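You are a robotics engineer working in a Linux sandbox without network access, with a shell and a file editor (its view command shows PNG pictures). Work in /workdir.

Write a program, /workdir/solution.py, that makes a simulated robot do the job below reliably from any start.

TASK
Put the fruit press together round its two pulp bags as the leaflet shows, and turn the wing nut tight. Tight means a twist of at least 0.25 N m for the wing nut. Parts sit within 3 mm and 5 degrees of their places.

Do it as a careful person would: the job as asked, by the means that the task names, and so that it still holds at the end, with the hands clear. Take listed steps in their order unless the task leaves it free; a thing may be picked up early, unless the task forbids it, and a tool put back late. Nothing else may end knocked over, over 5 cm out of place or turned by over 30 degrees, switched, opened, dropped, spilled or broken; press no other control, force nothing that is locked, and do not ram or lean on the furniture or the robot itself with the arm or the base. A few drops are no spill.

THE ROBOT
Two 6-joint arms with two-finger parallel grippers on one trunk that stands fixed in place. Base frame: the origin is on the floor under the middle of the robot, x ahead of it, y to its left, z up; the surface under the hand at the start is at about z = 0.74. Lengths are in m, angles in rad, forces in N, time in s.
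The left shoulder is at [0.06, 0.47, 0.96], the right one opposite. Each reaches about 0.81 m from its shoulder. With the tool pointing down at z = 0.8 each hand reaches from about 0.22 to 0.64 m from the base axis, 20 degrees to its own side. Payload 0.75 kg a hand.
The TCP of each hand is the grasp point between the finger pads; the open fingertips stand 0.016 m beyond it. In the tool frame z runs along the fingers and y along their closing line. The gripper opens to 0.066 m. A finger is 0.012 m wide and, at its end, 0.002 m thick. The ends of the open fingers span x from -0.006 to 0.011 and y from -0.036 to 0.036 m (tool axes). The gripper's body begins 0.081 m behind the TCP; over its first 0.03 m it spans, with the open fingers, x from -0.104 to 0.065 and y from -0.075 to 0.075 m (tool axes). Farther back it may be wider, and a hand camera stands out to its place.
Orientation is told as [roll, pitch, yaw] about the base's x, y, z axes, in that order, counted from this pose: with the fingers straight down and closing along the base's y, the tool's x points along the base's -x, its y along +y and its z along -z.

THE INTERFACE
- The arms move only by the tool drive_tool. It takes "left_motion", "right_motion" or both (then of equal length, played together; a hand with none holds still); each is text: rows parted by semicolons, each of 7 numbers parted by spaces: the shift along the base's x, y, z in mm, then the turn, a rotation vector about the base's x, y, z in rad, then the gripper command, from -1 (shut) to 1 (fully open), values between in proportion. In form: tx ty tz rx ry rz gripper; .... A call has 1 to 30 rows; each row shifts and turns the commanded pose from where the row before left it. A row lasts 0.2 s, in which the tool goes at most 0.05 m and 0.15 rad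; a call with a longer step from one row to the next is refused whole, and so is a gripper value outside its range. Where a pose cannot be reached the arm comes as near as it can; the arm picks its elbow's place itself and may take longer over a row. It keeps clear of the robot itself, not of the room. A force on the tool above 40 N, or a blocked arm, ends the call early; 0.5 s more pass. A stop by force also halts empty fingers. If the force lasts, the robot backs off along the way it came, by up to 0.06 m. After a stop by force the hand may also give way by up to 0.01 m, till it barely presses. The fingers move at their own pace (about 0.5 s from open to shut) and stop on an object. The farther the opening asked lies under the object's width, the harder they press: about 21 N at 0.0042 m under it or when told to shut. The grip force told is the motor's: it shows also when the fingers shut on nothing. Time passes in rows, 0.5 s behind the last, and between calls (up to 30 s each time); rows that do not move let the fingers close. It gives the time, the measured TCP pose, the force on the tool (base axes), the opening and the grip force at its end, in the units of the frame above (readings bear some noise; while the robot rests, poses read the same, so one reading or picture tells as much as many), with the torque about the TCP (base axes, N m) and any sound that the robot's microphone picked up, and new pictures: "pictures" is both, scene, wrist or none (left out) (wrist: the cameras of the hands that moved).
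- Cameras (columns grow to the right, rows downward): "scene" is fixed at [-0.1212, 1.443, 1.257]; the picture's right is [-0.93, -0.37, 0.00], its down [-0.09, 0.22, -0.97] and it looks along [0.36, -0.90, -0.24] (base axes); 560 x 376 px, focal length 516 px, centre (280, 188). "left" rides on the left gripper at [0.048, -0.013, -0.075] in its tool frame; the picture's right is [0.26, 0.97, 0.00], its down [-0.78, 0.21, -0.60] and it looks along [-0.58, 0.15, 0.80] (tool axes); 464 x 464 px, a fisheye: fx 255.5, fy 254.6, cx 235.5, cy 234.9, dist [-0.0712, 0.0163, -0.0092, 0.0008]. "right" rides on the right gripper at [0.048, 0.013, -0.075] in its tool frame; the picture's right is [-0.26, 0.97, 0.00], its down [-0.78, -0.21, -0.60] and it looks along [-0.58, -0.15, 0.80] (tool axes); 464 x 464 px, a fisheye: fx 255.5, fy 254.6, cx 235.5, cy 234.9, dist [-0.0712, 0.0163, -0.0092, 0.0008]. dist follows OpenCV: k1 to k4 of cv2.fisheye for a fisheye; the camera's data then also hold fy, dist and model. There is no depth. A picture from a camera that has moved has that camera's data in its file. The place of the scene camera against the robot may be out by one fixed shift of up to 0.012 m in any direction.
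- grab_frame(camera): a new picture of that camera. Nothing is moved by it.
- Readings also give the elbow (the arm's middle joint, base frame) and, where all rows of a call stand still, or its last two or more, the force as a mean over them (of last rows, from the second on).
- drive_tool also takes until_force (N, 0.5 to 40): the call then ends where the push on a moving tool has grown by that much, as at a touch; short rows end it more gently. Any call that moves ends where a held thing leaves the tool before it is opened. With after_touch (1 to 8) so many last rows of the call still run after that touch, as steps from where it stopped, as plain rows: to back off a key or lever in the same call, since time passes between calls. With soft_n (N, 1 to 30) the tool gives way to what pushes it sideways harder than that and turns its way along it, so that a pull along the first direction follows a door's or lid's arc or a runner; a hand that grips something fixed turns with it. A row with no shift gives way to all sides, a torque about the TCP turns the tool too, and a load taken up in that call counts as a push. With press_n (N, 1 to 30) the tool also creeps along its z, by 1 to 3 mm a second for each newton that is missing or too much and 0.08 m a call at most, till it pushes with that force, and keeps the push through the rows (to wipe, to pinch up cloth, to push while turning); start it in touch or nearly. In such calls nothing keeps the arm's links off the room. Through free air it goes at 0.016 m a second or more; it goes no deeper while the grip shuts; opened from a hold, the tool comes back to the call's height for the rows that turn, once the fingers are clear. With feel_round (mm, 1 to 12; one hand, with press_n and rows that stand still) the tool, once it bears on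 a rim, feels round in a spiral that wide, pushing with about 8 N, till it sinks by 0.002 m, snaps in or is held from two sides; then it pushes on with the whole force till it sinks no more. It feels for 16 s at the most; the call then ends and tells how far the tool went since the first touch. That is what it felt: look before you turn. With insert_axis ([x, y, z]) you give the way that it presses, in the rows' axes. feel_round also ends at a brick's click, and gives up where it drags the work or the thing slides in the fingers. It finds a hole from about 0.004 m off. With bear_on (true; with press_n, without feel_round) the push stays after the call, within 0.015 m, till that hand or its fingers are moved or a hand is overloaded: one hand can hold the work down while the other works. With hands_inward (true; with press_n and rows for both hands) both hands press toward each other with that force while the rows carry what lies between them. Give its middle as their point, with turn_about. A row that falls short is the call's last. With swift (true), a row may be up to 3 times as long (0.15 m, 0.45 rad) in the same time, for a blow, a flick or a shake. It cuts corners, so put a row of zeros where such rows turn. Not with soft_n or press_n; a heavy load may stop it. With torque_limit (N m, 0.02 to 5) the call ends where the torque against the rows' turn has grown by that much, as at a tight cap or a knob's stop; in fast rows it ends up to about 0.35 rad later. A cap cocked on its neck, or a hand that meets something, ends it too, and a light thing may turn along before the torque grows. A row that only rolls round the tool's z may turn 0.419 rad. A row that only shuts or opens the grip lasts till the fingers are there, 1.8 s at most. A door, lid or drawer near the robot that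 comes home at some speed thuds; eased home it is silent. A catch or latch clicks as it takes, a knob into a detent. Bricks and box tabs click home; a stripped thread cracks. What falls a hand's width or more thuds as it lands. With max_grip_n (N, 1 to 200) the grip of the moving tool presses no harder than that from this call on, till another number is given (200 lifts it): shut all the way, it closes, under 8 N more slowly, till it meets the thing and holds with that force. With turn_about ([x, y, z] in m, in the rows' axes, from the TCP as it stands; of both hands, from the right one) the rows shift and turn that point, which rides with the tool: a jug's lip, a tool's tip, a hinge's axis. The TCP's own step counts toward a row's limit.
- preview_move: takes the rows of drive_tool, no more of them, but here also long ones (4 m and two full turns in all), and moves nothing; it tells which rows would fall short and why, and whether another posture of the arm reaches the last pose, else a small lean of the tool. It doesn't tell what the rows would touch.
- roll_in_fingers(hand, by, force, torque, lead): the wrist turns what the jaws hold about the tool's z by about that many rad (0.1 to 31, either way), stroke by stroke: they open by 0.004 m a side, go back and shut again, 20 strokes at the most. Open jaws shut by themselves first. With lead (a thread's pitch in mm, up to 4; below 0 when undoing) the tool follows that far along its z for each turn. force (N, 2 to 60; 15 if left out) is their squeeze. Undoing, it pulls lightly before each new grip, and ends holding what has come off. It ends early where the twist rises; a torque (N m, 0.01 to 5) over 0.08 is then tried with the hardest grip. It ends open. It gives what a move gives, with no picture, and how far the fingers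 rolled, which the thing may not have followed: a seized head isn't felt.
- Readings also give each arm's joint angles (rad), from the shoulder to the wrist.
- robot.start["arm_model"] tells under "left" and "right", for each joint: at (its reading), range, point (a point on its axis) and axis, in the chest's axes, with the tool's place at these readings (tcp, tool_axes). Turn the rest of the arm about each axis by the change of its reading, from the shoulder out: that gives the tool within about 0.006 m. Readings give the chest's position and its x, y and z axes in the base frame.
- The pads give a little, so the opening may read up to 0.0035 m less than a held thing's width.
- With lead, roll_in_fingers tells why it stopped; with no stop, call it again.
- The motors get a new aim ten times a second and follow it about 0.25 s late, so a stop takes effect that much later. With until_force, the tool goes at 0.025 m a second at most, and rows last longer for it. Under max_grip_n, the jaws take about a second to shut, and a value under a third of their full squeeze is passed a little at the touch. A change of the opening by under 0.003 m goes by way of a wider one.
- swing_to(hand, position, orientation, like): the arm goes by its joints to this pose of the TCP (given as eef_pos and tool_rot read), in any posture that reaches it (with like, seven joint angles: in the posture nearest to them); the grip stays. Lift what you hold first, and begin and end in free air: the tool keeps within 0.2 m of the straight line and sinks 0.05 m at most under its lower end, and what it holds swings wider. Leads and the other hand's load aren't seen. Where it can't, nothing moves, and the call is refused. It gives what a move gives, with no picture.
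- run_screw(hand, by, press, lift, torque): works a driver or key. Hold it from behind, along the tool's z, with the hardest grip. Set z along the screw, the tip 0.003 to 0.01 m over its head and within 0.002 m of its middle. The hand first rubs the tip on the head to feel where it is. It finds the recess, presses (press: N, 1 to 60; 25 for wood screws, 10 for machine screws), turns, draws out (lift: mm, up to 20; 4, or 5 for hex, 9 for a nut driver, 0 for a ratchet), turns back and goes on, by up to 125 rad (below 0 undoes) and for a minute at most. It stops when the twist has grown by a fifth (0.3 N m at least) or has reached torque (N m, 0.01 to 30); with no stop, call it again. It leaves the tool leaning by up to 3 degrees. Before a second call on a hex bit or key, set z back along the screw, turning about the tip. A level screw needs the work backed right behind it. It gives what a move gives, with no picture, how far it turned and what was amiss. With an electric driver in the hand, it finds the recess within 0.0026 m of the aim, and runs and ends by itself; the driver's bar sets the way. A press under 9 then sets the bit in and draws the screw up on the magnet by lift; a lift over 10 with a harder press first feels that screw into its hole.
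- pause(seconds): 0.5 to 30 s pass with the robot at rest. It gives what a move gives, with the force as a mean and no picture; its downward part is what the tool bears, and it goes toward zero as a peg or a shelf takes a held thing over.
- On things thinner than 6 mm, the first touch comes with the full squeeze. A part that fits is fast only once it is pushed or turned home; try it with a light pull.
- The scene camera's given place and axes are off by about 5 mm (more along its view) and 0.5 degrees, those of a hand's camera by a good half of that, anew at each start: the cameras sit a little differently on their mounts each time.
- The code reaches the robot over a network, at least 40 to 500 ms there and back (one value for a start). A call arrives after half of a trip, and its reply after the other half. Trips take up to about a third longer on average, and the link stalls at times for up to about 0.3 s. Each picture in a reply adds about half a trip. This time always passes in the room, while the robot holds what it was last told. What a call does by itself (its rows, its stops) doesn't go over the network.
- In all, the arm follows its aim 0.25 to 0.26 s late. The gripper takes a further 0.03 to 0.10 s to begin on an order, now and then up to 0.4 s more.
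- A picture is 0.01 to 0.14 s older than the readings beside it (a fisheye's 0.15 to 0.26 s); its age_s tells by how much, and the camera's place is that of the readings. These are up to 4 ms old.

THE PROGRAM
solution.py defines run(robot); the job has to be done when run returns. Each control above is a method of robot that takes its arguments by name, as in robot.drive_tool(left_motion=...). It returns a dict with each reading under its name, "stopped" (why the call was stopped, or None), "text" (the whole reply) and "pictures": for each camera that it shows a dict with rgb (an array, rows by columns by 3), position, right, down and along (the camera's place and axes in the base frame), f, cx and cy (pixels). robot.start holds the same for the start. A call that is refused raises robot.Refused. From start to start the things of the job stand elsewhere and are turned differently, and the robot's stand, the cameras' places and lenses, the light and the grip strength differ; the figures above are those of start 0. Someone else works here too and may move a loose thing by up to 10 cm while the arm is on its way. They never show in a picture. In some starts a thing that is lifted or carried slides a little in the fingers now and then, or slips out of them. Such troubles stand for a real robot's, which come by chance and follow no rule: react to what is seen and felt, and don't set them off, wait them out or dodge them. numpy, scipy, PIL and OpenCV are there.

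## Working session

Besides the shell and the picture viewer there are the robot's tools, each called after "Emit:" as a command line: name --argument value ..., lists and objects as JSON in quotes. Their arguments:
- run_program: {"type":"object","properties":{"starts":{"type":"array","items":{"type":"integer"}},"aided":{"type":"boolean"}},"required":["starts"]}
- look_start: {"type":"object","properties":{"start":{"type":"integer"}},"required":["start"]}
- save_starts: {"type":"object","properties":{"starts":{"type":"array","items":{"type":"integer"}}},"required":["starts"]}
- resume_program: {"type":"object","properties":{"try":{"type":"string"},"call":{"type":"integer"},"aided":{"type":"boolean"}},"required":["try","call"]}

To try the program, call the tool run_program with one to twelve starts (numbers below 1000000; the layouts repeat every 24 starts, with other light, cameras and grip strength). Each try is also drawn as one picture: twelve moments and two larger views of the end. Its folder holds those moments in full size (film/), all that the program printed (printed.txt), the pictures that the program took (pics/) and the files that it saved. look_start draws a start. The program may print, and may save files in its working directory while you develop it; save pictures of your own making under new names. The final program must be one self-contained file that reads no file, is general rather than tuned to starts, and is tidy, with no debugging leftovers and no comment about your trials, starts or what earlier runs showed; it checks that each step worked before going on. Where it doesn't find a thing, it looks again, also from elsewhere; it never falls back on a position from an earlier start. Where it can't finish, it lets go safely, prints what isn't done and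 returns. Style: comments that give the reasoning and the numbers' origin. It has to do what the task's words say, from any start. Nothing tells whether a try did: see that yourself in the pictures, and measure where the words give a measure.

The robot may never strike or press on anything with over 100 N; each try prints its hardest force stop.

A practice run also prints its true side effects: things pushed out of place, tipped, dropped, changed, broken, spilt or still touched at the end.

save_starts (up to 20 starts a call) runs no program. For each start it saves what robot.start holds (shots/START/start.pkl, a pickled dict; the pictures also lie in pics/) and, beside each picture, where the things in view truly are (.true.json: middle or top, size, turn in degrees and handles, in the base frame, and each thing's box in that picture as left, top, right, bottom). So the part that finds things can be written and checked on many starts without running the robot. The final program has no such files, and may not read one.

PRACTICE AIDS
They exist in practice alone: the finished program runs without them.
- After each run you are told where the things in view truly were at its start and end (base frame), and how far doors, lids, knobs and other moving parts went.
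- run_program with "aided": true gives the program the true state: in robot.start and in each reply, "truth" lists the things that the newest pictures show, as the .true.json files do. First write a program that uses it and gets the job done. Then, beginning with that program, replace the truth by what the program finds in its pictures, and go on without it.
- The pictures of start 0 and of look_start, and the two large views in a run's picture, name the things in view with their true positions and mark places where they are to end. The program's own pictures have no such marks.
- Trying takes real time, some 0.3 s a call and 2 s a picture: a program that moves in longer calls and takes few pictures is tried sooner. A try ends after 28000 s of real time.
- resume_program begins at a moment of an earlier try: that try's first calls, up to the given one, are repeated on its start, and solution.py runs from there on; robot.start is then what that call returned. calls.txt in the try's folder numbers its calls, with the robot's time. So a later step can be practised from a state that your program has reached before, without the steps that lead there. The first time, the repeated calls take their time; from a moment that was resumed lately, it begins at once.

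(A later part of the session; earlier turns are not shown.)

```bash
cd /workdir; cat dev/n.sh; cat dev/lib.py; cat dev/rec.py; grep -n "TROUBLE\|Setback" runs/028_start283/printed.txt; tail -60 runs/028_start287/printed.txt | cut -c1-220
```

```text
#!/bin/bash
# n.sh run from to [pattern of lines to leave out]
awk -v a=${2:-0} -v b=${3:-99999} '$1+0>=a && $1+0<=b && $2!="miss" && $2!="pan"' runs/$1/notes.txt | grep -v '^ ' | grep -Ev "${4:-zzz}" | cut -c1-150
import glob,pickle,sys,time,json,os
for _f in sorted(glob.glob('/workdir/src/*.py')): exec(compile(open(_f).read(),_f,'exec'))
exec(compile(open('/workdir/dev/rec.py').read(),'rec.py','exec'))
np.set_printoptions(suppress=True,linewidth=190,precision=4)
def readlog(d):
    f=open(f'/workdir/runs/{d}/log.pkl','rb'); L=[]
    while True:
        try: L.append(pickle.load(f))
        except Exception: return L
class Dummy:
    def __init__(s,start): s.start=start
def sheet(ims,out='/workdir/v/a.png',W=1800):
    rows=[[]]
    for i in ims:
        if sum(j.shape[1] for j in rows[-1])+i.shape[1]>W and rows[-1]: rows.append([])
        rows[-1].append(i)
    R=[np.hstack([cv2.copyMakeBorder(np.ascontiguousarray(i),0,max(j.shape[0] for j in r)-i.shape[0],0,2,0) for i in r]) for r in rows]
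    w=max(r.shape[1] for r in R); cv2.imwrite(out,np.vstack([cv2.copyMakeBorder(r,0,2,0,w-r.shape[1],0) for r in R])[:,:,::-1])
def overlay(view,items,S=2,gam=0.7,crop=True,cam=None):
    """items: (shape,T) in world"""
    im=cv2.resize((255*(view.image/255.)**gam).astype(np.uint8),None,fx=S,fy=S,interpolation=cv2.INTER_CUBIC); U=[np.zeros((0,2))]
    for sh,T in items:
        s=Sight(view,view.camera if cam is None else cam,Solids()); u=(s.pixels(apply(T,s.visible(sh,T)[:,0]))+.5)*S-.5; U.append(u)
        for p in u: cv2.circle(im,(int(p[0]*16),int(p[1]*16)),14,(0,255,255),-1,cv2.LINE_AA,4)
    U=np.vstack(U)
    if crop and len(U):
        U=np.clip(U,0,464*S); lo=np.maximum(U.min(0)-25,0).astype(int); hi=(U.max(0)+25).astype(int); im=im[lo[1]:hi[1],lo[0]:hi[0]]
    return np.ascontiguousarray(im[::-1,::-1])
def tune(fn,par,groups,widths=(3,2,2,1.5,1.5,1,1,.8,.8),pd=.003,verbose=True):
    """groups: [[sights,T,doubt]]; fits shape parameters (dict) and poses together"""
    keys=list(par); p0=np.array([par[k] for k in keys],float); p=p0.copy(); n=len(keys); T0=[g[1] for g in groups]
    for width in widths:
        shapes=[fn(**dict(zip(keys,p+1e-5*e))) for e in np.vstack([np.zeros(n),np.eye(n)])]; data=[]
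        for sights,T,doubt in groups:
            F=[]
            for s in sights:
                eye=apply(inv(T),s.eye); O=[sh.outline(eye) for sh in shapes]; e=O[0]; W=apply(T,e[:,0])
                ok=s.view.shows(s.pixels(W))&~shapes[0].solids.hide(eye,e[:,0])&~s.screens.hide(s.eye,W,skin=-.0005)
                if ok.sum()<5: continue
                J,wh,st=s.measure(e[ok],T,max(3,int(2.5*width)),shapes[0].plain and shapes[0].material)
                Jp=np.stack([(((o[ok,0]-e[ok,0])/1e-5@T[:3,:3].T)*J[:,:3]).sum(1) for o in O[1:]],1)
                F.append((J,Jp,wh,st))
            data.append([np.concatenate(x) for x in zip(*F)] if F else None)
        dp=np.zeros(n); X=np.zeros((len(groups),6))
        for it in range(5):
            H=np.eye(n)/pd**2; g=-(p+dp-p0)/pd**2; keep=[]
            for i,(d,(sg,T,doubt)) in enumerate(zip(data,groups)):
                if d is None: keep.append(None); continue
                J,Jp,wh,st=d; off=wh-(J@X[i]+Jp@dp)[:,None]; pull=st**2*np.exp(-.5*(off/width)**2); tot=pull.sum(1); w=tot/(tot+.003)/width**2; r=(pull*off).sum(1)/(tot+1e-12)
                P=np.linalg.inv(doubt); A=J.T@(J*w[:,None])+P; B=J.T@(Jp*w[:,None]); a=J.T@(w*r)-P@(gap(T,T0[i])+X[i]); Ai=np.linalg.inv(A)
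                H+=Jp.T@(Jp*w[:,None])-B.T@Ai@B; g+=Jp.T@(w*r)-B.T@Ai@a; keep.append((Ai,B,a))
            st_=np.linalg.solve(H,g); dp+=st_
            for i,k in enumerate(keep):
                if k: X[i]+=k[0]@(k[2]-k[1]@st_)
        p+=dp
        for i,g_ in enumerate(groups): g_[1]=nudged(g_[1],X[i])
    if verbose: print(' '.join('%s=%.4f(%.1f)'%(k,v,s*1e3) for k,v,s in zip(keys,p,np.sqrt(np.diag(np.linalg.inv(H))))))
    return dict(zip(keys,p))
def load(d):
    """arms, views (with .call, .truth) of a logged run"""
    L=readlog(d); st=L[0][2]; arms=[Arm(Dummy(st),h) for h in('left','right')]; V=[]
    for a in arms: find_mount(a,st['pictures'][a.side])
    for i,(n,kw,r) in enumerate(L[1:],1):
        if n=='grab_frame':
            if kw['camera']=='scene': continue
            a=arms[kw['camera']=='right']; v=View(a,r['pictures'][a.side]); v.call=i; v.truth=r.get('truth'); V.append(v)
        elif 'left_eef_pos' in r:
            for a in arms: a.take(r)
    return arms,V
SH={s.name:s for s in (SCREEN,BAG,STAVE,HOOP,PLATE,WASHER,NUT)}; SH['press pan']=PAN
def true_pose(t):
    """(shape, level pose) from a truth entry; the tilt's direction is not told"""
    s=SH[t['name']]; yaw=(t['yaw']+{PAN:-90,BAG:90,STAVE:90,HOOP:-90}.get(s,0))*DEG
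    c={PAN:(.0155,0,.1),BAG:(.0275,0,.04),STAVE:(0,0,.055),HOOP:(0,0,.0205),SCREEN:(0,0,.011),PLATE:(0,0,.025),WASHER:(0,0,.003),NUT:(0,0,.018)}[s]
    return s,pose(np.array(t['centre'])-rz(yaw)@c,rz(yaw))
def truth_of(k):
    T={}
    for f in ('scene','left','right'):
        for t in json.load(open(f'/workdir/shots/{k%24}/pics/000_{f}.true.json'))['things']:
            if t['name'] in SH: T[(t['name'],*t['centre'])]=t
    return list(T.values())
def labelled(k,LAB={}):
    if not LAB: LAB.update(pickle.load(open('/workdir/dev/lab.pkl','rb')))
    arms,V=load(f'012_start{k}')
    for a,(o,m) in zip(arms,LAB[k]['cal']): a.offset,a.mount=o,m
    S=dict(SH,pan=PAN)
    return arms,V,[Thing(S[n],T) for n,T,e,t in LAB[k]['things']]
PAL=np.array([(0,0,0),(60,60,60),(255,255,255),(240,220,170),(120,80,40),(255,150,0),(0,160,0),(255,0,0),(255,100,255),(255,255,0),(120,200,255)],np.uint8)
def culprit(room,arm,q):
    b,r=arm_balls(arm,q,max(arm.opening,arm.grip)); n=len(b); w=()
    if arm.load: b=np.vstack([b,apply(arm.fk(q)@arm.load[1],arm.load[0].shape.skin)]); r=np.r_[r,np.zeros(len(b)-n)]; w=[arm.load[0]]
    d=room.distance(b,w)-r; i=d.argmin(); o=min((t for t in room.things if t not in w),key=lambda t:t.shape.bulk.distance(apply(inv(t.T),b[i:i+1]))[0])
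    return '%.1fmm %s%d at %s near %s'%(d[i]*1e3,'load' if i>=n else 'ball',i,b[i].round(3),o.shape.name)
class Replay:
    """plays a run's logged replies back, from call n on"""
    def __init__(s,d,n):
        s.L=readlog(d); s.first=int(open(f'/workdir/runs/{d}/notes.txt').read().split()[0]) if s.L[0][2].get('t',0)>1 else 0
        s.start=s.L[0][2]; s.n=n; s.t=0; s.o=sys.stdout; s.Refused=KeyError; Rec.me=s
    def __getattr__(s,name):
        def call(**kw):
            s.n+=1
            if s.n-s.first>=len(s.L): raise EOFError
            nm,k,r=s.L[s.n-s.first]
            if nm!=name: raise EOFError((s.n,nm,name))
            return r
        return call
def replay(d,n):
    Replay(d,n); return restore(f'/workdir/runs/{d}/state_{n}.pkl')
def resumed(d):
    w=open(f'/workdir/runs/{d}/notes.txt').read().split(); Replay(d,int(w[0])); return restore(w[2])
def shots(d,sel=lambda n,tag,name:True):
    """(call, tag, view, camera, items) for the fits that a run noted"""
    L=readlog(d); w=open(f'/workdir/runs/{d}/notes.txt').read().split(); first=int(w[0]) if w[1]=='resumed' else 0
    f=open(f'/workdir/runs/{d}/shots.pkl','rb'); S=dict(SH,pan=PAN); out=[]
    class A: pass
    while True:
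        try: n,tag,side,cam,mount,op,items=pickle.load(f)
        except EOFError: return out
        if sel(n,tag,items[0][0]):
            a=A(); a.read=None; a.opening=op; a.mount=mount; a.side=side; k=n-first
            while side not in (L[k][2].get('pictures') or {}): k-=1
            v=View(a,L[k][2]['pictures'][side]); out.append((n,tag,v,cam,[(S[s],T) for s,T in items]))
def replay(d,state,upto):
    """the job saved at that call, and the views taken from there up to a later call"""
    L=readlog(d); w=open(f'/workdir/runs/{d}/notes.txt').read().split(); first=int(w[0]) if w[1]=='resumed' else 0
    job=restore(f'/workdir/runs/{d}/state_{state}.pkl'); views=[]; arms={a.side:a for a in job.room.arms}
    for t in job.room.things:
        if t.mishaps.shape[1]!=len(t.shape.grips): t.mishaps=np.zeros((2,len(t.shape.grips)))
    for k in range(state+1,upto+1):
        nm,kw,r=L[k-first]
        if nm=='grab_frame': v=View(arms[kw['camera']],r['pictures'][kw['camera']]); v.call=k; v.truth=r.get('truth'); views.append(v)
        else:
            for s,a in arms.items():
                if s+'_motion' in kw or kw.get('hand')==s: a.take(r)
    return job,views
import resource, pickle, time, traceback, os, sys, glob
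BORN=time.time()
class Rec:
    me=None; truth=None
    def __init__(s,robot):
        s.r=robot; s.start=robot.start; s.Refused=robot.Refused; s.f=open('log.pkl','wb'); s.n=0; s.t=0; pickle.dump(('start',{},robot.start),s.f); Rec.me=s; s.o=open('notes.txt','w')
    def __getattr__(s,name):
        def call(**kw):
            if time.time()-BORN>2700 or s.n>1900: raise SystemError('dev cap')
            r=getattr(s.r,name)(**kw); s.n+=1; s.t=r.get('t',s.t); s.truth=r.get('truth') or s.truth; pickle.dump((name,kw,r),s.f); s.f.flush(); return r
        return call
def fmt(x):
    if isinstance(x,(float,np.floating)): return '%.3g'%x if abs(x)<1 else '%.1f'%x
    if isinstance(x,np.ndarray): return '['+' '.join('%.1f'%v if np.abs(x).max()>1 else '%.3f'%v for v in x.ravel())+']'
    if isinstance(x,(list,tuple)): return '('+' '.join(map(fmt,x))+')'
    return str(x)
def note(*a):
    s=Rec.me
    if s: print(s.n,' '.join(map(fmt,a)),file=s.o,flush=True)
    else: print(*map(fmt,a))
CENTRES={PAN:(.0155,0,.1),BAG:(.0275,0,.04),STAVE:(0,0,.055),HOOP:(0,0,.0205),SCREEN:(0,0,.011),PLATE:(0,0,.025),WASHER:(0,0,.003),NUT:(0,0,.018)}
def shot(tag,view,items):
    s=Rec.me
    for sh,T in items:
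        c=apply(T,CENTRES[sh]); tt=[t for t in getattr(s,'truth',None) or [] if t['name'] in(sh.name,'press '+sh.name)] if isinstance(s,Rec) else []
        if tt:
            t=min(tt,key=lambda t:norm(t['centre']-c)); period=2*np.pi/len([a for a in sh.alike if a[2,2]>0])
            note('   true',tag,(t['centre']-c)*1e3,'yaw',round(wrap((t['yaw']+{PAN:-90,BAG:90,STAVE:90,HOOP:-90}.get(sh,0))*DEG-yaw_of(T),period)/DEG),'tilt',t['tilt'],round(tilt_of(T)/DEG,1))
    if isinstance(s,Rec):
        with open('shots.pkl','ab') as f: pickle.dump((s.n,tag,view.arm.side,view.camera,view.arm.mount,view.opening,[(sh.name,T) for sh,T in items]),f)
def log_press(eyes,views):
    s=Rec.me
    if isinstance(s,Rec):
        with open('press.pkl','ab') as f: pickle.dump((s.n,[(v.call,v.arm.side,inv(v.pan),v.arm.mount,v.opening,v.arm.table_tint) for v in views],[(t.shape.name,t.in_pan,t.seat.T) for t in eyes.room.things if t.seat]),f)
    note('check',len(views))
def named():
    N={k:v for k,v in globals().items() if isinstance(v,Shape)}
    for sh,L in SEATS.items():
        for i,p in enumerate(L): N['seat %s %d'%(sh.name,i)]=p
    for c in(Arm,Room,Thing,Eyes,Hands,Job,Calibration,Solids,Place,View): N[c.__name__]=c
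    N['robot']=Rec.me; return N
def checkpoint(job,what=''):
    ids={id(v):k for k,v in named().items() if v is not None}
    def flat(o):
        if id(o) in ids: return ('@',ids[id(o)])
        if type(o).__name__ in('Arm','Room','Thing','Eyes','Hands','Job','Calibration','Solids'):
            if id(o) not in seen: seen[id(o)]=None; seen[id(o)]=(type(o).__name__,{k:flat(v) for k,v in o.__dict__.items() if k not in('views',)})
            return ('#',id(o))
        if type(o) in(list,tuple): return (type(o).__name__,[flat(v) for v in o])
        if type(o) is dict: return ('dict',[(flat(k),flat(v)) for k,v in o.items() if k!='pictures'])
        return ('=',o)
    seen={}; top=flat(job); pickle.dump((top,seen),open('state_%d.pkl'%Rec.me.n,'wb')); note('checkpoint',what,'t',Rec.me.t,'cpu',time.process_time(),'MB',resource.getrusage(0).ru_maxrss//1000)
DEFAULTS=dict(Thing=dict(lost=False,reseats=0),Arm=dict(load_width=0),Job=dict(tight=False,strokes=0,pulls=0,pan_is_near=False,setbacks_in_a_row=0))
def restore(path):
    top,seen=pickle.load(open(path,'rb')); N=named(); objs={i:object.__new__(N[c]) for i,(c,d) in seen.items()}
    def un(x):
        k,v=x
        return N[v] if k=='@' else objs[v] if k=='#' else v if k=='=' else {un(a):un(b) for a,b in v} if k=='dict' else {'list':list,'tuple':tuple}[k](map(un,v))
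    for i,(c,d) in seen.items(): objs[i].__dict__.update(DEFAULTS.get(c,{}),**{k:un(v) for k,v in d.items()})
    for o in objs.values():
        if type(o) is Thing and getattr(o,'mishaps',np.zeros((0,0))).shape[1]!=len(o.shape.grips): o.mishaps=np.zeros((2,len(o.shape.grips)))
    return un(top)
def dev_job(robot):
    """a fresh job, or the saved one whose readings match a resumed start"""
    robot=Rec(robot)
    if robot.start.get('t',0)<1: return Job(robot)
    for f in sorted(glob.glob('/workdir/runs/*_%s/state_*.pkl'%os.getcwd().split('_')[-1]),key=os.path.getmtime)[::-1]:
        seen=pickle.load(open(f,'rb'))[1]
        rs=[dict((k[1],v[1]) for k,v in d['reply'][1]) for c,d in seen.values() if c=='Arm']; r=max(rs,key=lambda r:r['t'])
        same=all(np.abs(np.array([v[1] for v in r[k]])-robot.start[k]).max()<.002 for k in('left_eef_pos','right_eef_pos'))
        if -1<robot.start['t']-r['t']<40 and same:
            robot.n=int(f.split('_')[-1][:-4]); note('resumed',f); job=restore(f); return job
    raise RuntimeError('no state for t=%s in %s'%(robot.start['t'],os.getcwd()))
1:Setback: the drain screen is not where it was.
2:Setback: the stave does not go into its place.
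3:Setback: the stave is not in its place.
4:Setback: not to be found: stave.
5:Setback: not to be found: stave.
6:Setback: not to be found: stave.
Setback: the pulp bag slipped out of the fingers.
Setback: the basket hoop slipped out of the fingers.
Setback: the wing nut slipped out of the fingers.
Setback: no hand can take the wing nut to its place.
Setback: no hand can take the wing nut to its place.
Setback: no hand can take the wing nut to its place.
Setback: no hand can take the wing nut to its place.
Setback: no hand can take the wing nut to its place.
Not done: not in place: wing nut (1); the wing nut is not tight.
```

```bash
cd /workdir; cat src/70_hands.py
```

```text
# ---------------------------------------------------------------- picking and placing
LIFT = 0.045  # takes the fingers clear of a part, or a part out of the rack


class Place(NamedTuple):
    """Where a part is to go."""
    T: np.ndarray  # in the pan's axes if it is in the press, else in the room's
    in_press: bool = False
    catches: tuple = ()  # the heights over the place at which the part may catch on a rim
    drop: float = 0.0  # from how high it may be let slide home where the fingers have no room
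    feel: bool = False  # whether the hand may feel for the way in; a tall part would tip in the fingers
    play: bool = False  # whether the part stays wherever it is set down, with nothing to guide it
    thread: float = 0.0  # how far it may be screwed down from there

    @property
    def top(self):
        return max((*self.catches, 0.004))

    @property
    def lift(self):
        """How far above the place the part, or the fingers that have let it go, are free."""
        return max(LIFT, self.top + 0.015)

    def attitudes(self, shape):
        """The ways round in which a part may be put here; on a thread any will do."""
        return pose(R=rz(np.arange(24) * np.pi / 12)) if self.thread else shape.alike

    def takes(self, shape, goal, seen, roughly=False):
        """Whether a part that is seen so is home. The task allows 3 mm and 5 degrees, and pictures err by
        up to 1.5 mm and show parts 1 mm too low. A part that is guided is either home or far off."""
        off = gap(seen @ pose(shape.middle), goal @ pose(shape.middle))
        near = norm(off[:2]) < 0.0024 and abs(off[5]) < 4 * DEG if self.play and not roughly else norm(off[:2]) < 0.005
        return near and -0.006 - self.thread < off[2] < 0.003 and norm(off[3:5]) < 5 * DEG


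class Hands:
    def __init__(self, room, eyes):
        self.room, self.eyes = room, eyes

    def pose_of(self, place):
        return self.eyes.pan.T @ place.T if place.in_press else place.T

    def place_costs(self, arm, thing, place):
        """As Room.holds, for each height of letting go; and these heights. If the thing is in the hand,
        the only grip is the one that it has."""
        drops, held = np.linspace(0, place.drop, 1 + math.ceil(place.drop / 0.004)), bool(arm.load)
        grips = [Grip(inv(arm.load[1]), arm.opening + 0.002, 0, 0)] if held else None
        return np.array([self.room.holds(arm, thing, shifted(self.pose_of(place), drop * UP), place.lift - drop,
                                         grips, True, held, place.attitudes(thing.shape))
                         + 30 * drop for drop in drops]), drops

    def place_table(self, thing, place):
        """The cost of putting the thing there, for each arm (rows) and grip (columns)."""
        return np.array([self.place_costs(arm, thing, place)[0].min((0, 1)) for arm in self.room.arms])

    def lift_for(self, thing):
        """How far the thing has to rise to be free."""
        if not self.eyes.over_pan(thing):
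            return LIFT
        seat = SEATS[thing.shape][0]
        return max(LIFT, apply(self.pose_of(seat), thing.shape.middle)[2] + seat.lift - thing.middle[2])

    def pick_table(self, thing, place=None):
        """The same for taking it from where it is, or from the place."""
        T, lift = (self.pose_of(place), place.lift) if place else (thing.T, self.lift_for(thing))
        return np.array([self.room.holds(arm, thing, T, lift).min(0) for arm in self.room.arms]) + 0.3 * thing.mishaps

    def pick(self, arm, thing, index):
        """Takes the thing with its grip of that index."""
        shape, room = thing.shape, self.room
        grip, lift = shape.grips[index], self.lift_for(thing)
        costs = room.holds(arm, thing, thing.T, lift, [grip])[:, 0]
        q = arm.ik(thing.T @ shape.alike @ grip.T)
        attitude = shape.alike[np.argmin(costs + 0.1 * np.nan_to_num(norm(q[:, 3:] - [0, 1.3, 0], axis=1)))]
        thing.T = thing.T @ attitude
        room.go(arm, arm.ik(shifted(thing.T @ grip.T, lift * UP)))
        if arm.grip < FULL_OPENING:
            arm.set_grip(FULL_OPENING)
        # One view cannot tell the distance well, so the part's height is taken as known.
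        views, doubt = unexplained(room, [self.eyes.look(arm)], [thing]), spread(0.003, 0.003, 0.0004, 0.01, 0.01, 0.05)
        fit = refined(room, shape, thing.T, doubt, views, [thing], 7)
        note("pick", shape.name, arm.side, index, fit.quality, fit.score, fit.count, gap(fit.T, thing.T) * 1e3)  #dev
        shot("pick", views[0], [(shape, fit.T)])  #dev
        if fit.score < 0.5 or fit.quality < 0.1:
            raise Lost(thing)
        thing.T, tool = fit.T, fit.T @ grip.T
        arm.set_grip(grip.opening)
        up = unit(UP - tool[2, 1] * tool[:3, 1])  # along the fingers' faces, should the thing lean
        arm.approach(shifted(tool, 0.024 * up), PAD)
        for stop in (0.008, 0):
            if not arm.sink(lambda: -arm.miss(tool, PAD)[:3] @ up, stop, up):
                raise Lost(thing, "was in the way of the fingers")
            note("down", arm.miss(shifted(tool, stop * up), PAD) * 1e3)  #dev
        arm.set_grip(0)
        note("shut", arm.opening, grip.width, arm.miss(tool, PAD) * 1e3)  #dev
        if not -0.006 < arm.opening - grip.width < 0.004:
            raise Lost(thing, "was missed by the fingers")
        held = inv(arm.tool) @ thing.T
        held[1, 3] = inv(grip.T)[1, 3]  # the fingers have centred it
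        arm.load, arm.load_width, thing.seat = (thing, held), arm.opening, None
        arm.slide(lift * UP, rest=2)
        self.eyes.in_hand(self.eyes.look(arm))

    def hover(self, arm, place):
        """Holds the load just above its place, as the hand's camera sees both. Returns the load's
        goal, its attitude there, and from how high it has to be let go."""
        thing, shape, eyes = arm.load[0], arm.load[0].shape, self.eyes
        attitudes = place.attitudes(shape)
        for _ in range(3):
            held = arm.load[1]
            costs, drops = self.place_costs(arm, thing, place)
            if not np.isfinite(costs.min()):
                raise NoWay("no room to put the %s down" % shape.name)
            way = norm(arm.ik(self.pose_of(place) @ attitudes @ inv(held)) - arm.q, axis=1)
            drop, attitude, _ = np.unravel_index((costs + 0.02 * np.nan_to_num(way)[:, None]).argmin(), costs.shape)
            drop, attitude = drops[drop], attitudes[attitude]
            goal = self.pose_of(place) @ attitude
            note("put", shape.name, arm.side, place.in_press, costs.min(), drop)  #dev
            self.room.go(arm, arm.ik(shifted(goal, (max(place.top, drop) + 0.016) * UP) @ inv(held)))
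            view = eyes.look(arm)
            if place.in_press:
                pan = eyes.sight_pan(view)
                if pan is None:
                    raise Lost(eyes.pan)
                goal = pan @ place.T @ attitude
            eyes.in_hand(view)
            if norm(gap(arm.load[1], held)[3:]) < 0.06:
                break
        return goal, attitude, drop

    def lower(self, arm, place, goal, drop):
        """Lowers the load in short steps, so that it is not forced if it catches on a rim; then the
        hand feels for the way in. Tells whether the load came down to the drop. With no drop it is
        aimed 2 mm too low, as pictures tell least well how far down it hangs; but one with play is kept
        2 mm too high, because bearing down bends the arm and pushes it aside."""
        tool = goal @ inv(arm.load[1])
        point = apply(inv(tool), self.pose_of(place)[:3, 3])
        stops = [catch - depth for catch in place.catches for depth in (0.006, 0.013)]
        stops = [stop for stop in (*stops, *np.arange(drop + 0.005, place.top - 0.02, 0.025)) if stop > drop + 0.003]

        def height():
            return -arm.miss(tool, point)[2]

        arm.approach(shifted(tool, max(place.top + 0.005, drop) * UP), point, 0.001)
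        for stop in sorted(stops, reverse=True) + [drop or (0.002 if place.play else -0.002)]:
            if height() > stop + 0.003 and not arm.sink(height, stop):
                caught = height()
                note("caught", stop, arm.miss(tool, point) * 1e3, arm.reply[arm.side + "_force"])  #dev
                if not place.feel:  # past the rim it finds its own way
                    return caught < max(drop + 0.004, min(place.catches or (0.027,)) - 0.011)
                if caught < max(place.drop + 0.002, min(0.004, place.top / 2)):
                    return True
                arm.relax()
                arm.approach(shifted(tool, (caught + 0.004) * UP), point, 0.001)
                arm.feel()
                note("felt", arm.miss(tool, point) * 1e3)  #dev
                if height() > max(caught - 0.003, drop + 0.004):
                    return False
            note("down", stop, arm.miss(shifted(tool, stop * UP), point) * 1e3, arm.reply[arm.side + "_force"])  #dev
            if not place.feel and place.in_press and norm(arm.miss(tool, point)[:2]) > 0.007:
                return False  # it stands on the rim, and tips in the fingers
        return height() < max(drop, 0.001) + 0.004

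    def went_in(self, arm, place, goal):
        """A stave that stands on its socket's rim may creep up in the fingers, and would fall if let go."""
        if place.feel or place.play or not place.in_press:
            return True
        middle = pose(arm.load[0].shape.middle)
        off = gap(self.eyes.load_seen(self.eyes.look(arm), 0.1, np.arange(-0.02, 0.006, 0.005)) @ middle, goal @ middle)
        note("went", off * 1e3)  #dev
        return off[2] < place.top - 0.008 and norm(off[3:5]) < 7 * DEG

    def true_up(self, arm, goal):
        """Trims a load with play once more. As it is let go it rocks back toward the hand by 0.7 mm."""
        tool, point = goal @ inv(arm.load[1]), apply(arm.load[1], arm.load[0].shape.middle)
        tool = shifted(tool, 0.0007 * unit(tool[:3, :3] @ (point - PAD) * [1, 1, 0]))
        note("aside", arm.miss(tool, point) * 1e3)  #dev
        arm.settle(shifted(tool, max(0.002, -arm.miss(tool, point)[2]) * UP), point, 0.0008)

    def let_go(self, arm, lift):
        """Opens as far as there is room, and draws the fingers off upward."""
        thing, _ = arm.load
        openings = np.minimum(arm.opening + 0.002 + np.array([LET_GO, 0.008, 0.012]), FULL_OPENING)
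        room = self.room.clearance(arm, np.array([arm.q] * 3), openings, [thing])
        arm.load = None
        arm.set_grip(openings[np.argmax(np.minimum(room, 0.002) + 0.1 * openings)])
        arm.slide(lift * UP)

    def put(self, arm, place):
        """Lowers the load onto its place and lets go."""
        thing, _ = arm.load
        for attempt in range(9):
            goal, attitude, drop = self.hover(arm, place)
            # If two tries miss alike, the pictures are biased; the next ones go round the aim.
            aside = (attempt > 1) * (0.003 if place.feel else 0.001) * heading(2.4 * attempt)
            if self.lower(arm, place, shifted(goal, aside), drop) and self.went_in(arm, place, goal):
                break
            # The touch may have shifted it in the fingers. That is best seen up where nothing hides it.
            arm.relax()
            rise = max(place.lift, place.in_press * (STAVE_TOP + 0.005 - place.T[2, 3]))
            arm.slide((goal[2, 3] + rise - (arm.tool @ arm.load[1])[2, 3]) * UP, rest=2)
            self.eyes.in_hand(self.eyes.look(arm), 0.06, np.arange(-0.015, 0.011, 0.005))
        else:
            raise Trouble("the %s does not go into its place" % thing.shape.name)
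        if place.play:
            self.true_up(arm, goal)
        else:
            arm.relax()
        thing.T = goal
        self.let_go(arm, max(LIFT, place.lift - drop))
        if place.in_press:
            thing.seat, thing.in_pan = place, place.T @ attitude
            self.eyes.calibration.pan_may_have_moved(0.001, 0.005)
            self.check(arm, [other for other in self.room.things if other.seat and other.shape is thing.shape])

    def check(self, arm, things):
        """A thing that sits badly is put in anew; twice at most, and only if it can be gripped."""
        for thing, seen in self.eyes.inspect(arm, things).items():
            thing.T, thing.in_pan, thing.reseats = seen, inv(self.eyes.pan.T) @ seen, thing.reseats + 1
            note("OFF", thing.shape.name)  #dev
            if thing.reseats <= 2:
                with contextlib.suppress(NoWay):
                    return self.carry(thing, thing.seat)

    def back_off(self, arm):
        """After a setback: eases the hand, and takes it up out of whatever it was doing."""
        if arm.parked or arm.tool[2, 3] > TABLE + SPINDLE_TOP + 0.06 and not arm.aim_is_guess:
            return
        arm.relax()
        if not arm.load:
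            arm.set_grip(max(arm.grip, arm.opening + 0.012))
        arm.slide(LIFT * UP)

    def carry(self, thing, place):
        costs = self.pick_table(thing) + self.place_table(thing, place)
        if not np.isfinite(costs.min()):
            raise NoWay("no hand can take the %s there" % thing.shape.name)
        arm, index = np.unravel_index(costs.argmin(), costs.shape)
        thing.mishaps[arm, index] += 1  # unless all goes well
        self.pick(self.room.arms[arm], thing, index)
        self.put(self.room.arms[arm], place)
        thing.mishaps[arm, index] -= 1

    def free_spots(self, thing, count):
        """Random places on level ground where the thing stands well clear of the others."""
        room, shape = self.room, thing.shape
        points = np.c_[RANDOM.uniform((0.2, -0.55), (0.6, 0.55), (4000, 2)), np.zeros(4000)]
        points[::2, 1] *= 0.3  # half of them where both hands reach
        points[:, 2] = room.lookup(room.height, points)
        radius = norm((shape.skin - shape.middle)[:, :2], axis=1).max()
        rim = points[:, None] + (radius + 0.015) * heading(np.arange(12) * np.pi / 6)
        level = (room.lookup(room.table, rim) & (room.lookup(room.height, rim) == points[:, 2:])
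                 & (room.lookup(room.lowest, rim) == points[:, 2:])).all(1)
        points = points[level & (room.distance(points + 0.01 * UP, [thing], ground=False) > radius + 0.025)][:count]
        R = rz(RANDOM.uniform(0, 2 * np.pi, len(points)))
        return [Place(T, drop=0.004) for T in pose(points - R @ (shape.middle * [1, 1, 0]), R)]

    def best_stop(self, thing, stops, onward):
        """The best of the stops on the thing's way to a place whose costs are onward, and its cost."""
        first, best = self.pick_table(thing), (None, np.inf)
        for stop in stops:
            there = self.pick_table(thing, stop)
            cost = (first + there).min() + (there + onward).min()
            if cost < best[1]:
                best = stop, cost
        return best

    def bring(self, thing, place, stops=None):
        """Takes the thing to the place, by way of a stop where it changes hands or grips if need be.
        If no one stop will do, it is only brought nearer."""
        onward = self.place_table(thing, place)
        direct = (self.pick_table(thing) + onward).min()
        if direct > 1.5:
            stop, cost = self.best_stop(thing, self.free_spots(thing, 120) if stops is None else stops, onward)
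            if min(cost, direct) > 3:
                stop, cost = min((stop, cost), self.best_stop(thing, self.free_spots(thing, 400), onward), key=lambda best: best[1])
            note("relay", thing.shape.name, direct, cost)  #dev
            if np.isinf(min(cost, direct)):
                return self.bring_nearer(thing)
            if cost + 1 < direct:
                self.carry(thing, stop)
        self.carry(thing, place)

    def bring_nearer(self, thing):
        """Sets the thing down where it can be gripped in the most ways."""
        first, best = self.pick_table(thing), (np.exp(-self.pick_table(thing)).sum(), None)
        for stop in self.free_spots(thing, 200):
            there = self.pick_table(thing, stop)
            if (first + there).min() < 4:
                best = max(best, (np.exp(-there).sum(), stop), key=lambda choice: choice[0])
        if best[1] is None:
            raise NoWay("no hand can take the %s to its place" % thing.shape.name)
        self.carry(thing, best[1])
```

```bash
cd /workdir; cat src/60_eyes.py
```

```text
# ---------------------------------------------------------------- looking
PARTS = {STAVE: 8, BAG: 2, PLATE: 1, SCREEN: 1, HOOP: 1, NUT: 1, WASHER: 1}  # the tall ones hide the others
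CLEAR_RAY = np.array([0, -math.sin(0.3), math.cos(0.3)])  # in the fisheye's axes, just past the fingertips


class Eyes:
    """Takes pictures from well chosen places, and keeps what is known of the room true to them."""

    def __init__(self, robot, room):
        self.robot, self.room = robot, room
        self.calibration = self.pan = None

    def look(self, arm):
        if arm.load:
            thing, held = arm.load
            thing.T = arm.tool @ held
        return View(arm, self.robot.grab_frame(camera=arm.side)["pictures"][arm.side])

    def vantages(self, arm, point, distances):
        """Free postures in which the fisheye looks at the point, and the fisheye's places."""
        bearing = math.atan2(*(point - arm.shoulder)[1::-1])
        *angles, distance = grid(bearing + np.radians([-70, -35, 0, 35, 70]), np.radians([-15, 0, 15, 30, 45, 60]),
                                 np.radians([-90, -45, 0, 45, 90]), distances).T
        R = leaning(*angles) @ arm.mount[:3, :3]
        eyes = point - distance[:, None] * (R @ CLEAR_RAY)
        q = arm.ik(pose(eyes, R) @ inv(arm.mount))
        usable = arm.slack(q) > 0.12
        if usable.any():
            usable[usable] = self.room.clearance(arm, q[usable], FULL_OPENING) > 0.025
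        return q[usable], eyes[usable]

    def look_at(self, point, unlike=(), arms=None, nearest=0.2):
        """Looks at the point from near by and steeply, and from another side than the given views did."""
        choices = []
        for arm in arms or [arm for arm in self.room.arms if not arm.load]:
            q, eyes = self.vantages(arm, point, nearest + np.array([0, 0.05, 0.1, 0.17, 0.25]))
            if not len(q):
                continue
            rays = unit(eyes - point)
            hidden = self.room.distance(point + rays[:, None] * np.linspace(0.06, 0.2, 15)[:, None], ground=False) < 0
            cost = (4 * norm(eyes - point, axis=1) - rays[:, 2] + 0.6 * hidden.any(1)
                    + 0.3 * norm((q - arm.q) * SWEEP, axis=1))
            for view in unlike:
                off = view.camera[:3, 3] - point
                if norm(off) < nearest + 0.2 and view.shows(view.project(point)):
                    cost += 0.8 * np.exp(-(norm(rays - unit(off), axis=1) / 0.35) ** 2)
            choices += [(cost[i], arm, q[i]) for i in np.argsort(cost)[:4]]
        for _, arm, q in sorted(choices, key=lambda choice: choice[0]):
            with contextlib.suppress(NoWay):
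                self.room.go(arm, q)
                if arm.grip < FULL_OPENING:
                    arm.set_grip(FULL_OPENING)
                return [self.look(arm)]
        return []

    def survey(self, earlier=()):
        """Looks the table over, each hand its own half."""
        views = []
        for arm in self.room.arms:
            for x, y in ((0.3, 0.52), (0.5, 0.5), (0.68, 0.45), (0.66, 0.27), (0.48, 0.29), (0.3, 0.3),
                         (0.3, 0.08), (0.46, 0.06), (0.62, 0.06)):
                views += self.look_at(np.array([x, arm.sign * y, BOARD]), earlier, [arm], nearest=0.3)
        return views

    def sight_pan(self, view):
        """Where the pan is as this view has it, which is what counts for the hand that took it."""
        expected, doubt = self.calibration.pan, self.calibration.expected_doubt(view)
        starts, unsure = [expected], doubt[0, 0] + doubt[1, 1] > 0.004 ** 2
        if unsure:
            ring, prior = heading(np.arange(24) * np.pi / 12), np.linalg.inv(doubt)

            def worth(T):
                inside, outside = (agreement(RED, apply(T, radius * ring + 0.055 * UP), [view])
                                   for radius in (0.097, 0.12))
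                off = gap(T, expected)
                return inside - outside - 0.01 * ((off @ prior) * off).sum(1)

            guesses = nudged(expected, RANDOM.multivariate_normal(np.zeros(6), doubt, 2000))
            T = evolve(guesses, worth, doubt / 4, np.zeros(3))
            turns = np.radians([-18, -9, 0, 9, 18]) if doubt[5, 5] > 0.15 ** 2 else np.radians([-4, 0, 4])
            starts = T @ pose(R=rz(turns + wrap(yaw_of(expected) - yaw_of(T))))
        # Seen from above, the plate hides much of the pan. But it has little play on the spindle.
        plates = [thing for thing in self.room.things if thing.seat and thing.shape is PLATE]
        shape = PAN.with_part(PLATE, plates[0].in_pan[2, 3]) if plates else PAN
        sights = sights_of(self.room, self.pan.middle, [view], [self.pan, *plates])
        fit = max((Fit(shape, expected, doubt, sights, start=start) for start in starts), key=lambda fit: fit.score)
        note("pan", fit.score, fit.count, gap(fit.T, expected) * 1e3)  #dev
        if fit.count < (90 if unsure else 20):
            return None if unsure else expected
        if fit.score < 0.55:  # a few poor edges of a pan that is mostly hidden do not show that it has moved
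            return expected if not unsure and fit.count < 150 and fit.score > 0.4 else None
        seen = inv(view.camera) @ fit.T
        self.calibration.add(view, fit)
        self.follow_pan()
        return view.camera @ seen

    def follow_pan(self):
        self.pan.T = self.calibration.pan
        for thing in self.room.things:
            if thing.seat:
                thing.T = self.pan.T @ thing.in_pan

    def pan_roughly(self, views):
        """Where a ring of red of the pan's size lies, with none round it."""
        points = np.c_[self.room.cells(), np.full(np.prod(MAP_SIZE), TABLE + 0.05)]
        red = np.maximum(agreement(RED, points[:, None], views), 0).reshape(MAP_SIZE)
        radius = CELL * np.hypot(*np.mgrid[-30:31, -30:31])
        ring, outside = np.abs(radius - 0.09) < 0.015, np.abs(radius - 0.135) < 0.015
        match = cv2.filter2D(red, -1, ring / ring.sum() - 0.5 * outside / outside.sum(), borderType=cv2.BORDER_CONSTANT)
        return points[match.argmax()] - 0.05 * UP if match.max() > 0.2 else None

    def find_spout(self, views, trust=0.0):
        """The sockets repeat every eighth of a turn; only the spout tells which way the pan faces.
        trust speaks for the way that it was thought to face."""
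        turned = self.calibration.pan @ pose(R=rz(np.arange(8) * np.pi / 4))
        self.calibration.pan = turned[np.argmax(agreement(RED, apply(turned, SPOUT), views) + trust * np.eye(8)[0])]
        self.calibration.pan_may_have_moved(0, 0)
        self.follow_pan()

    def calibrate(self, views):
        """Each hand looks at the pan from those postures that tell the most about its errors."""
        point = self.pan_roughly(views)
        if point is None:
            raise Trouble("the pan is not to be seen")
        self.calibration = calibration = Calibration(self.room.arms, pose(point))
        self.pan = Thing(PAN, calibration.pan)
        self.room.things = [self.pan]
        for arm in self.room.arms[::-1]:
            q, eyes = self.vantages(arm, point + 0.05 * UP, (0.27, 0.32, 0.37, 0.42))
            slopes = np.array([calibration.slopes(arm, posture - arm.offset, point) for posture in q])
            noise = calibration.NOISE * (norm(eyes - point, axis=1)[:, None, None] / 0.28) ** 3
            tried, good = np.zeros(len(q)), 0
            for _ in range(10):
                gain = (np.linalg.slogdet(slopes @ calibration.doubt @ slopes.swapaxes(1, 2) + noise)[1]
                        - np.linalg.slogdet(noise)[1])
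                best = np.argmax(gain - 3 * tried)
                tried += np.exp(-(norm(q - q[best], axis=1) / 0.5) ** 2)
                self.room.go(arm, q[best])
                views.append(self.look(arm))
                good += self.sight_pan(views[-1]) is not None
                if good == 6:
                    break
            else:
                raise Trouble("the %s hand's camera could not make out the pan" % arm.side)
        self.find_spout(views[-12:])

    def refind_pan(self):
        """After the pan has been moved."""
        views, point = [], self.pan.T[:3, 3]
        for _ in range(3):
            for _ in range(2):
                views += self.look_at(point + 0.05 * UP, views, nearest=0.3)
            seen = self.pan_roughly(views)
            if seen is not None:
                point = np.r_[seen[:2], self.pan.T[2, 3]]
                self.calibration.pan = pose(point, self.pan.T[:3, :3])
                self.calibration.pan_may_have_moved(0.02, 0.3)
                if sum(self.sight_pan(view) is not None for view in views) >= 2:
                    self.pan.lost = False
                    return self.find_spout(views, trust=0.7)
        raise Trouble("the pan is not to be seen")

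    def take_stock(self, views):
        """Finds the loose parts, and looks again from elsewhere at what is doubtful or missing."""
        room = self.room
        for attempt in range(4):
            room.things = [thing for thing in room.things if thing.quality > SURE or thing.seat or thing is self.pan]
            missing = []
            for shape, count in PARTS.items():
                count -= sum(thing.shape is shape for thing in room.things)
                fits = search(room, shape, views, WORK_AREA, count) if count else []
                room.things += [Thing(shape, fit.T, fit.quality) for fit in fits]
                missing += [shape] * (count - len(fits))
            loose = [thing for thing in room.things if not thing.seat and thing is not self.pan]
            for thing in loose:  # now that it is known what hides what
                fit = fitted(room, thing.shape, thing.T, unexplained(room, views, [thing]), [thing])
                thing.T, thing.quality = fit.T, fit.quality
            note("stock", [(t.shape.name[-5:], t.quality) for t in loose if t.quality < 0.6], [s.name for s in missing])  #dev
            spots = [thing.middle for thing in sorted(loose, key=lambda thing: thing.quality)
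                     if thing.quality < (0.45 if attempt == 0 else 0.35)][:4]
            if not missing and (not spots or attempt > 1):
                room.unknown_top = 0
                return
            room.unknown_top = BOARD + 0.11  # a stave in the rack
            staves = [thing.middle for thing in loose if thing.shape is STAVE]
            if STAVE in missing and staves:
                spots += [np.mean(staves, 0) + (0.03, y, 0) for y in (-0.1, 0, 0.1)]
            if missing and (attempt > 0 or not spots):
                views += self.survey(views)
            for spot in spots:
                views += self.look_at(spot, views)
        raise Trouble("not to be found: " + ", ".join(shape.name for shape in missing))

    def start_over(self):
        """Looks the whole table over afresh."""
        views = self.survey()
        if self.calibration is None:
            for arm in self.room.arms:
                arm.table_tint = table_tint([view for view in views if view.arm is arm])
            self.calibrate(views)
            chart_ground(self.room, views)
        for thing in self.room.things:
            thing.quality = 0.0
        self.take_stock(views)

    def over_pan(self, thing):
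        return norm((thing.middle - self.pan.middle)[:2]) < PAN_RADIUS

    def search_press(self, thing, views):
        """The best fit for a part that lies somewhere in the press, perhaps askew."""
        room, shape, views = self.room, thing.shape, unexplained(self.room, views, [thing])
        doubt = spread(0.015, 0.015, 0.012, 0.3, 0.3, 0.3)

        def worth(T):
            body = apply(T, shape.body)
            overlap = np.maximum(0, -room.distance(body[:, :16], [thing], ground=False)).mean(1)
            return agreement(shape.material, body, views) - 200 * overlap

        starts = [thing.T]
        for share in (0.1, 0.3, 1, 1, 1, 2, 4):
            steps = RANDOM.multivariate_normal(np.zeros(6), share * doubt, 600)
            guesses = nudged(thing.T @ pose(shape.middle), steps) @ pose(-shape.middle)
            starts.append(evolve(guesses, worth, min(share, 0.5) * doubt, shape.middle))
        return max((refined(room, shape, T, spread([0.004] * 3, [0.1] * 3), views, [thing], 5) for T in starts),
                   key=lambda fit: (fit.score - 0.4) * fit.count * (fit.colour > -0.15))

    def refind(self, thing):
        """Looks for a loose thing round where it was last, and then everywhere."""
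        room, views, middle = self.room, [], thing.middle * [1, 1, 0] + BOARD * UP
        if self.over_pan(thing):
            fit = self.search_press(thing, self.press_views([], 4))
            note("in press", thing.shape.name, fit.score, fit.count, fit.colour, gap(fit.T, thing.T) * 1e3)  #dev
            if fit.score > 0.5 and fit.count > 60 and fit.colour > -0.15:
                thing.T, thing.quality, thing.lost = fit.T, 1.0, False
                return
        top, room.unknown_top = room.unknown_top, BOARD + 2 * thing.shape.middle[2]
        try:
            for reach in (0.16, 0.3):
                for _ in range(3):
                    views += self.look_at(middle, views, nearest=reach + 0.1)
                area = np.clip([middle[:2] - reach, middle[:2] + reach], *WORK_AREA)
                fits = search(room, thing.shape, views, area, without=[thing])
                if fits and fits[0].quality > 0.35:
                    thing.T, thing.quality, thing.lost = fits[0].T, fits[0].quality, False
                    note("refound", thing.shape.name, thing.quality, thing.middle - middle, tilt_of(thing.T))  #dev
                    return
        finally:
            room.unknown_top = top
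        self.start_over()

    def load_seen(self, view, trust, sinks):
        """Where the load is. The fingers leave it free along their faces, where it may have turned, or
        slid by about one of the sinks; a part that is held far from its middle also prises them apart.
        Edges in the background can feign a slide, so one counts only if it fits better by trust."""
        thing, held = view.arm.load
        tool, shape, sights = view.arm.tool, thing.shape, sights_of(self.room, thing.middle, [view], [thing])
        pad, sag = tool @ pose(PAD), 0.006 + 0.5 * abs(apply(held, shape.middle)[1])

        def fit_from(T, R, step, doubt, width):
            T = shifted(pad @ pose(R=R) @ inv(pad) @ T, step)
            return Fit(shape, T, carried(doubt, pad, T[:3, 3]), sights, np.geomspace(width, 0.8, 6))

        def evidence(fit):
            return (fit.score - 0.5) * fit.count

        firm = spread(0.001, 0.0007, 0.001, max(sag, 0.01), 0.015, 0.008)
        free = spread(0.002, 0.0003, 0.002, sag, 0.06, 0.006)
        still = max((fit_from(tool @ held, rx(droop), aside * tool[:3, 1], firm, 5) for droop, aside in
                     grid((0,) if sag < 0.02 else (-0.1, -0.05, 0, 0.05, 0.1), (-0.0015, 0, 0.0015))), key=evidence)
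        start = still.T if still.score > 0.6 else tool @ held  # a true fit scores more than that
        slid = max((fit_from(start, ry(turn), -sink * UP, free, 6)
                    for sink, turn in grid(sinks, np.linspace(-0.45, 0.45, 7))), key=evidence)
        has_slid = slid.score > 0.64 and evidence(slid) > evidence(still) + trust * max(still.count, 50)
        best = slid.T if has_slid else start  #dev
        note("held", "SLID" * int(has_slid), still.score, slid.score, still.count, gap(inv(tool) @ best, held) * 1e3)  #dev
        shot("held", view, [(shape, best)])  #dev
        return slid.T if has_slid else start

    def in_hand(self, view, trust=0.16, sinks=(0, 0.005, 0.01)):
        """Measures anew how the load lies in the fingers."""
        thing = view.arm.load[0]
        thing.T = self.load_seen(view, trust, sinks)
        view.arm.load = thing, inv(view.arm.tool) @ thing.T

    def press_views(self, views, count, arm=None):
        """Adds views of the press; an arm that is given takes them all, and the first from where it is.
        Returns those that show the pan, each set right by it."""
        for _ in range(count):
            point = apply(self.pan.T, 0.1 * UP)
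            for view in [self.look(arm)] if arm and not views else self.look_at(point, views, arm and [arm]):
                pan = self.sight_pan(view)
                view.pan = None if pan is None else inv(view.camera) @ pan
                views.append(view)
        views = [view for view in views if view.pan is not None]
        if not views:
            raise Lost(self.pan)
        for view in views:
            view.trim = view.trim @ inv(view.camera) @ self.pan.T @ inv(view.pan)
        return views

    def inspect(self, arm, things):
        """Checks that the things sit in their seats. What seems amiss is looked at from two more sides;
        then it is lost, or it is told with the pose that it is seen in. A part in its seat scores 0.5 or more."""
        taken = []
        for _ in range(2):
            views = self.press_views(taken, 2, arm)
            fits = {thing: refined(self.room, thing.shape, thing.T, spread(0.003, 0.003, 0.002, 0.03, 0.03, 0.04),
                                   views, [thing], 5) for thing in things}
            for thing, fit in fits.items():  #dev
                note("sits", thing.shape.name, fit.score, fit.count, gap(inv(thing.T) @ fit.T @ pose(thing.shape.middle), pose(thing.shape.middle)) * 1e3)  #dev
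            things = [thing for thing, fit in fits.items()
                      if fit.count > 60 and (fit.score < 0.5 or not thing.seat.takes(thing.shape, thing.T, fit.T))]
            if not things:
                break
        log_press(self, views)  #dev
        for thing in things:
            if fits[thing].score < 0.42:
                raise Lost(thing, "is not in its place")
        return {thing: fits[thing].T for thing in things if not thing.seat.takes(thing.shape, thing.T, fits[thing].T)}
```

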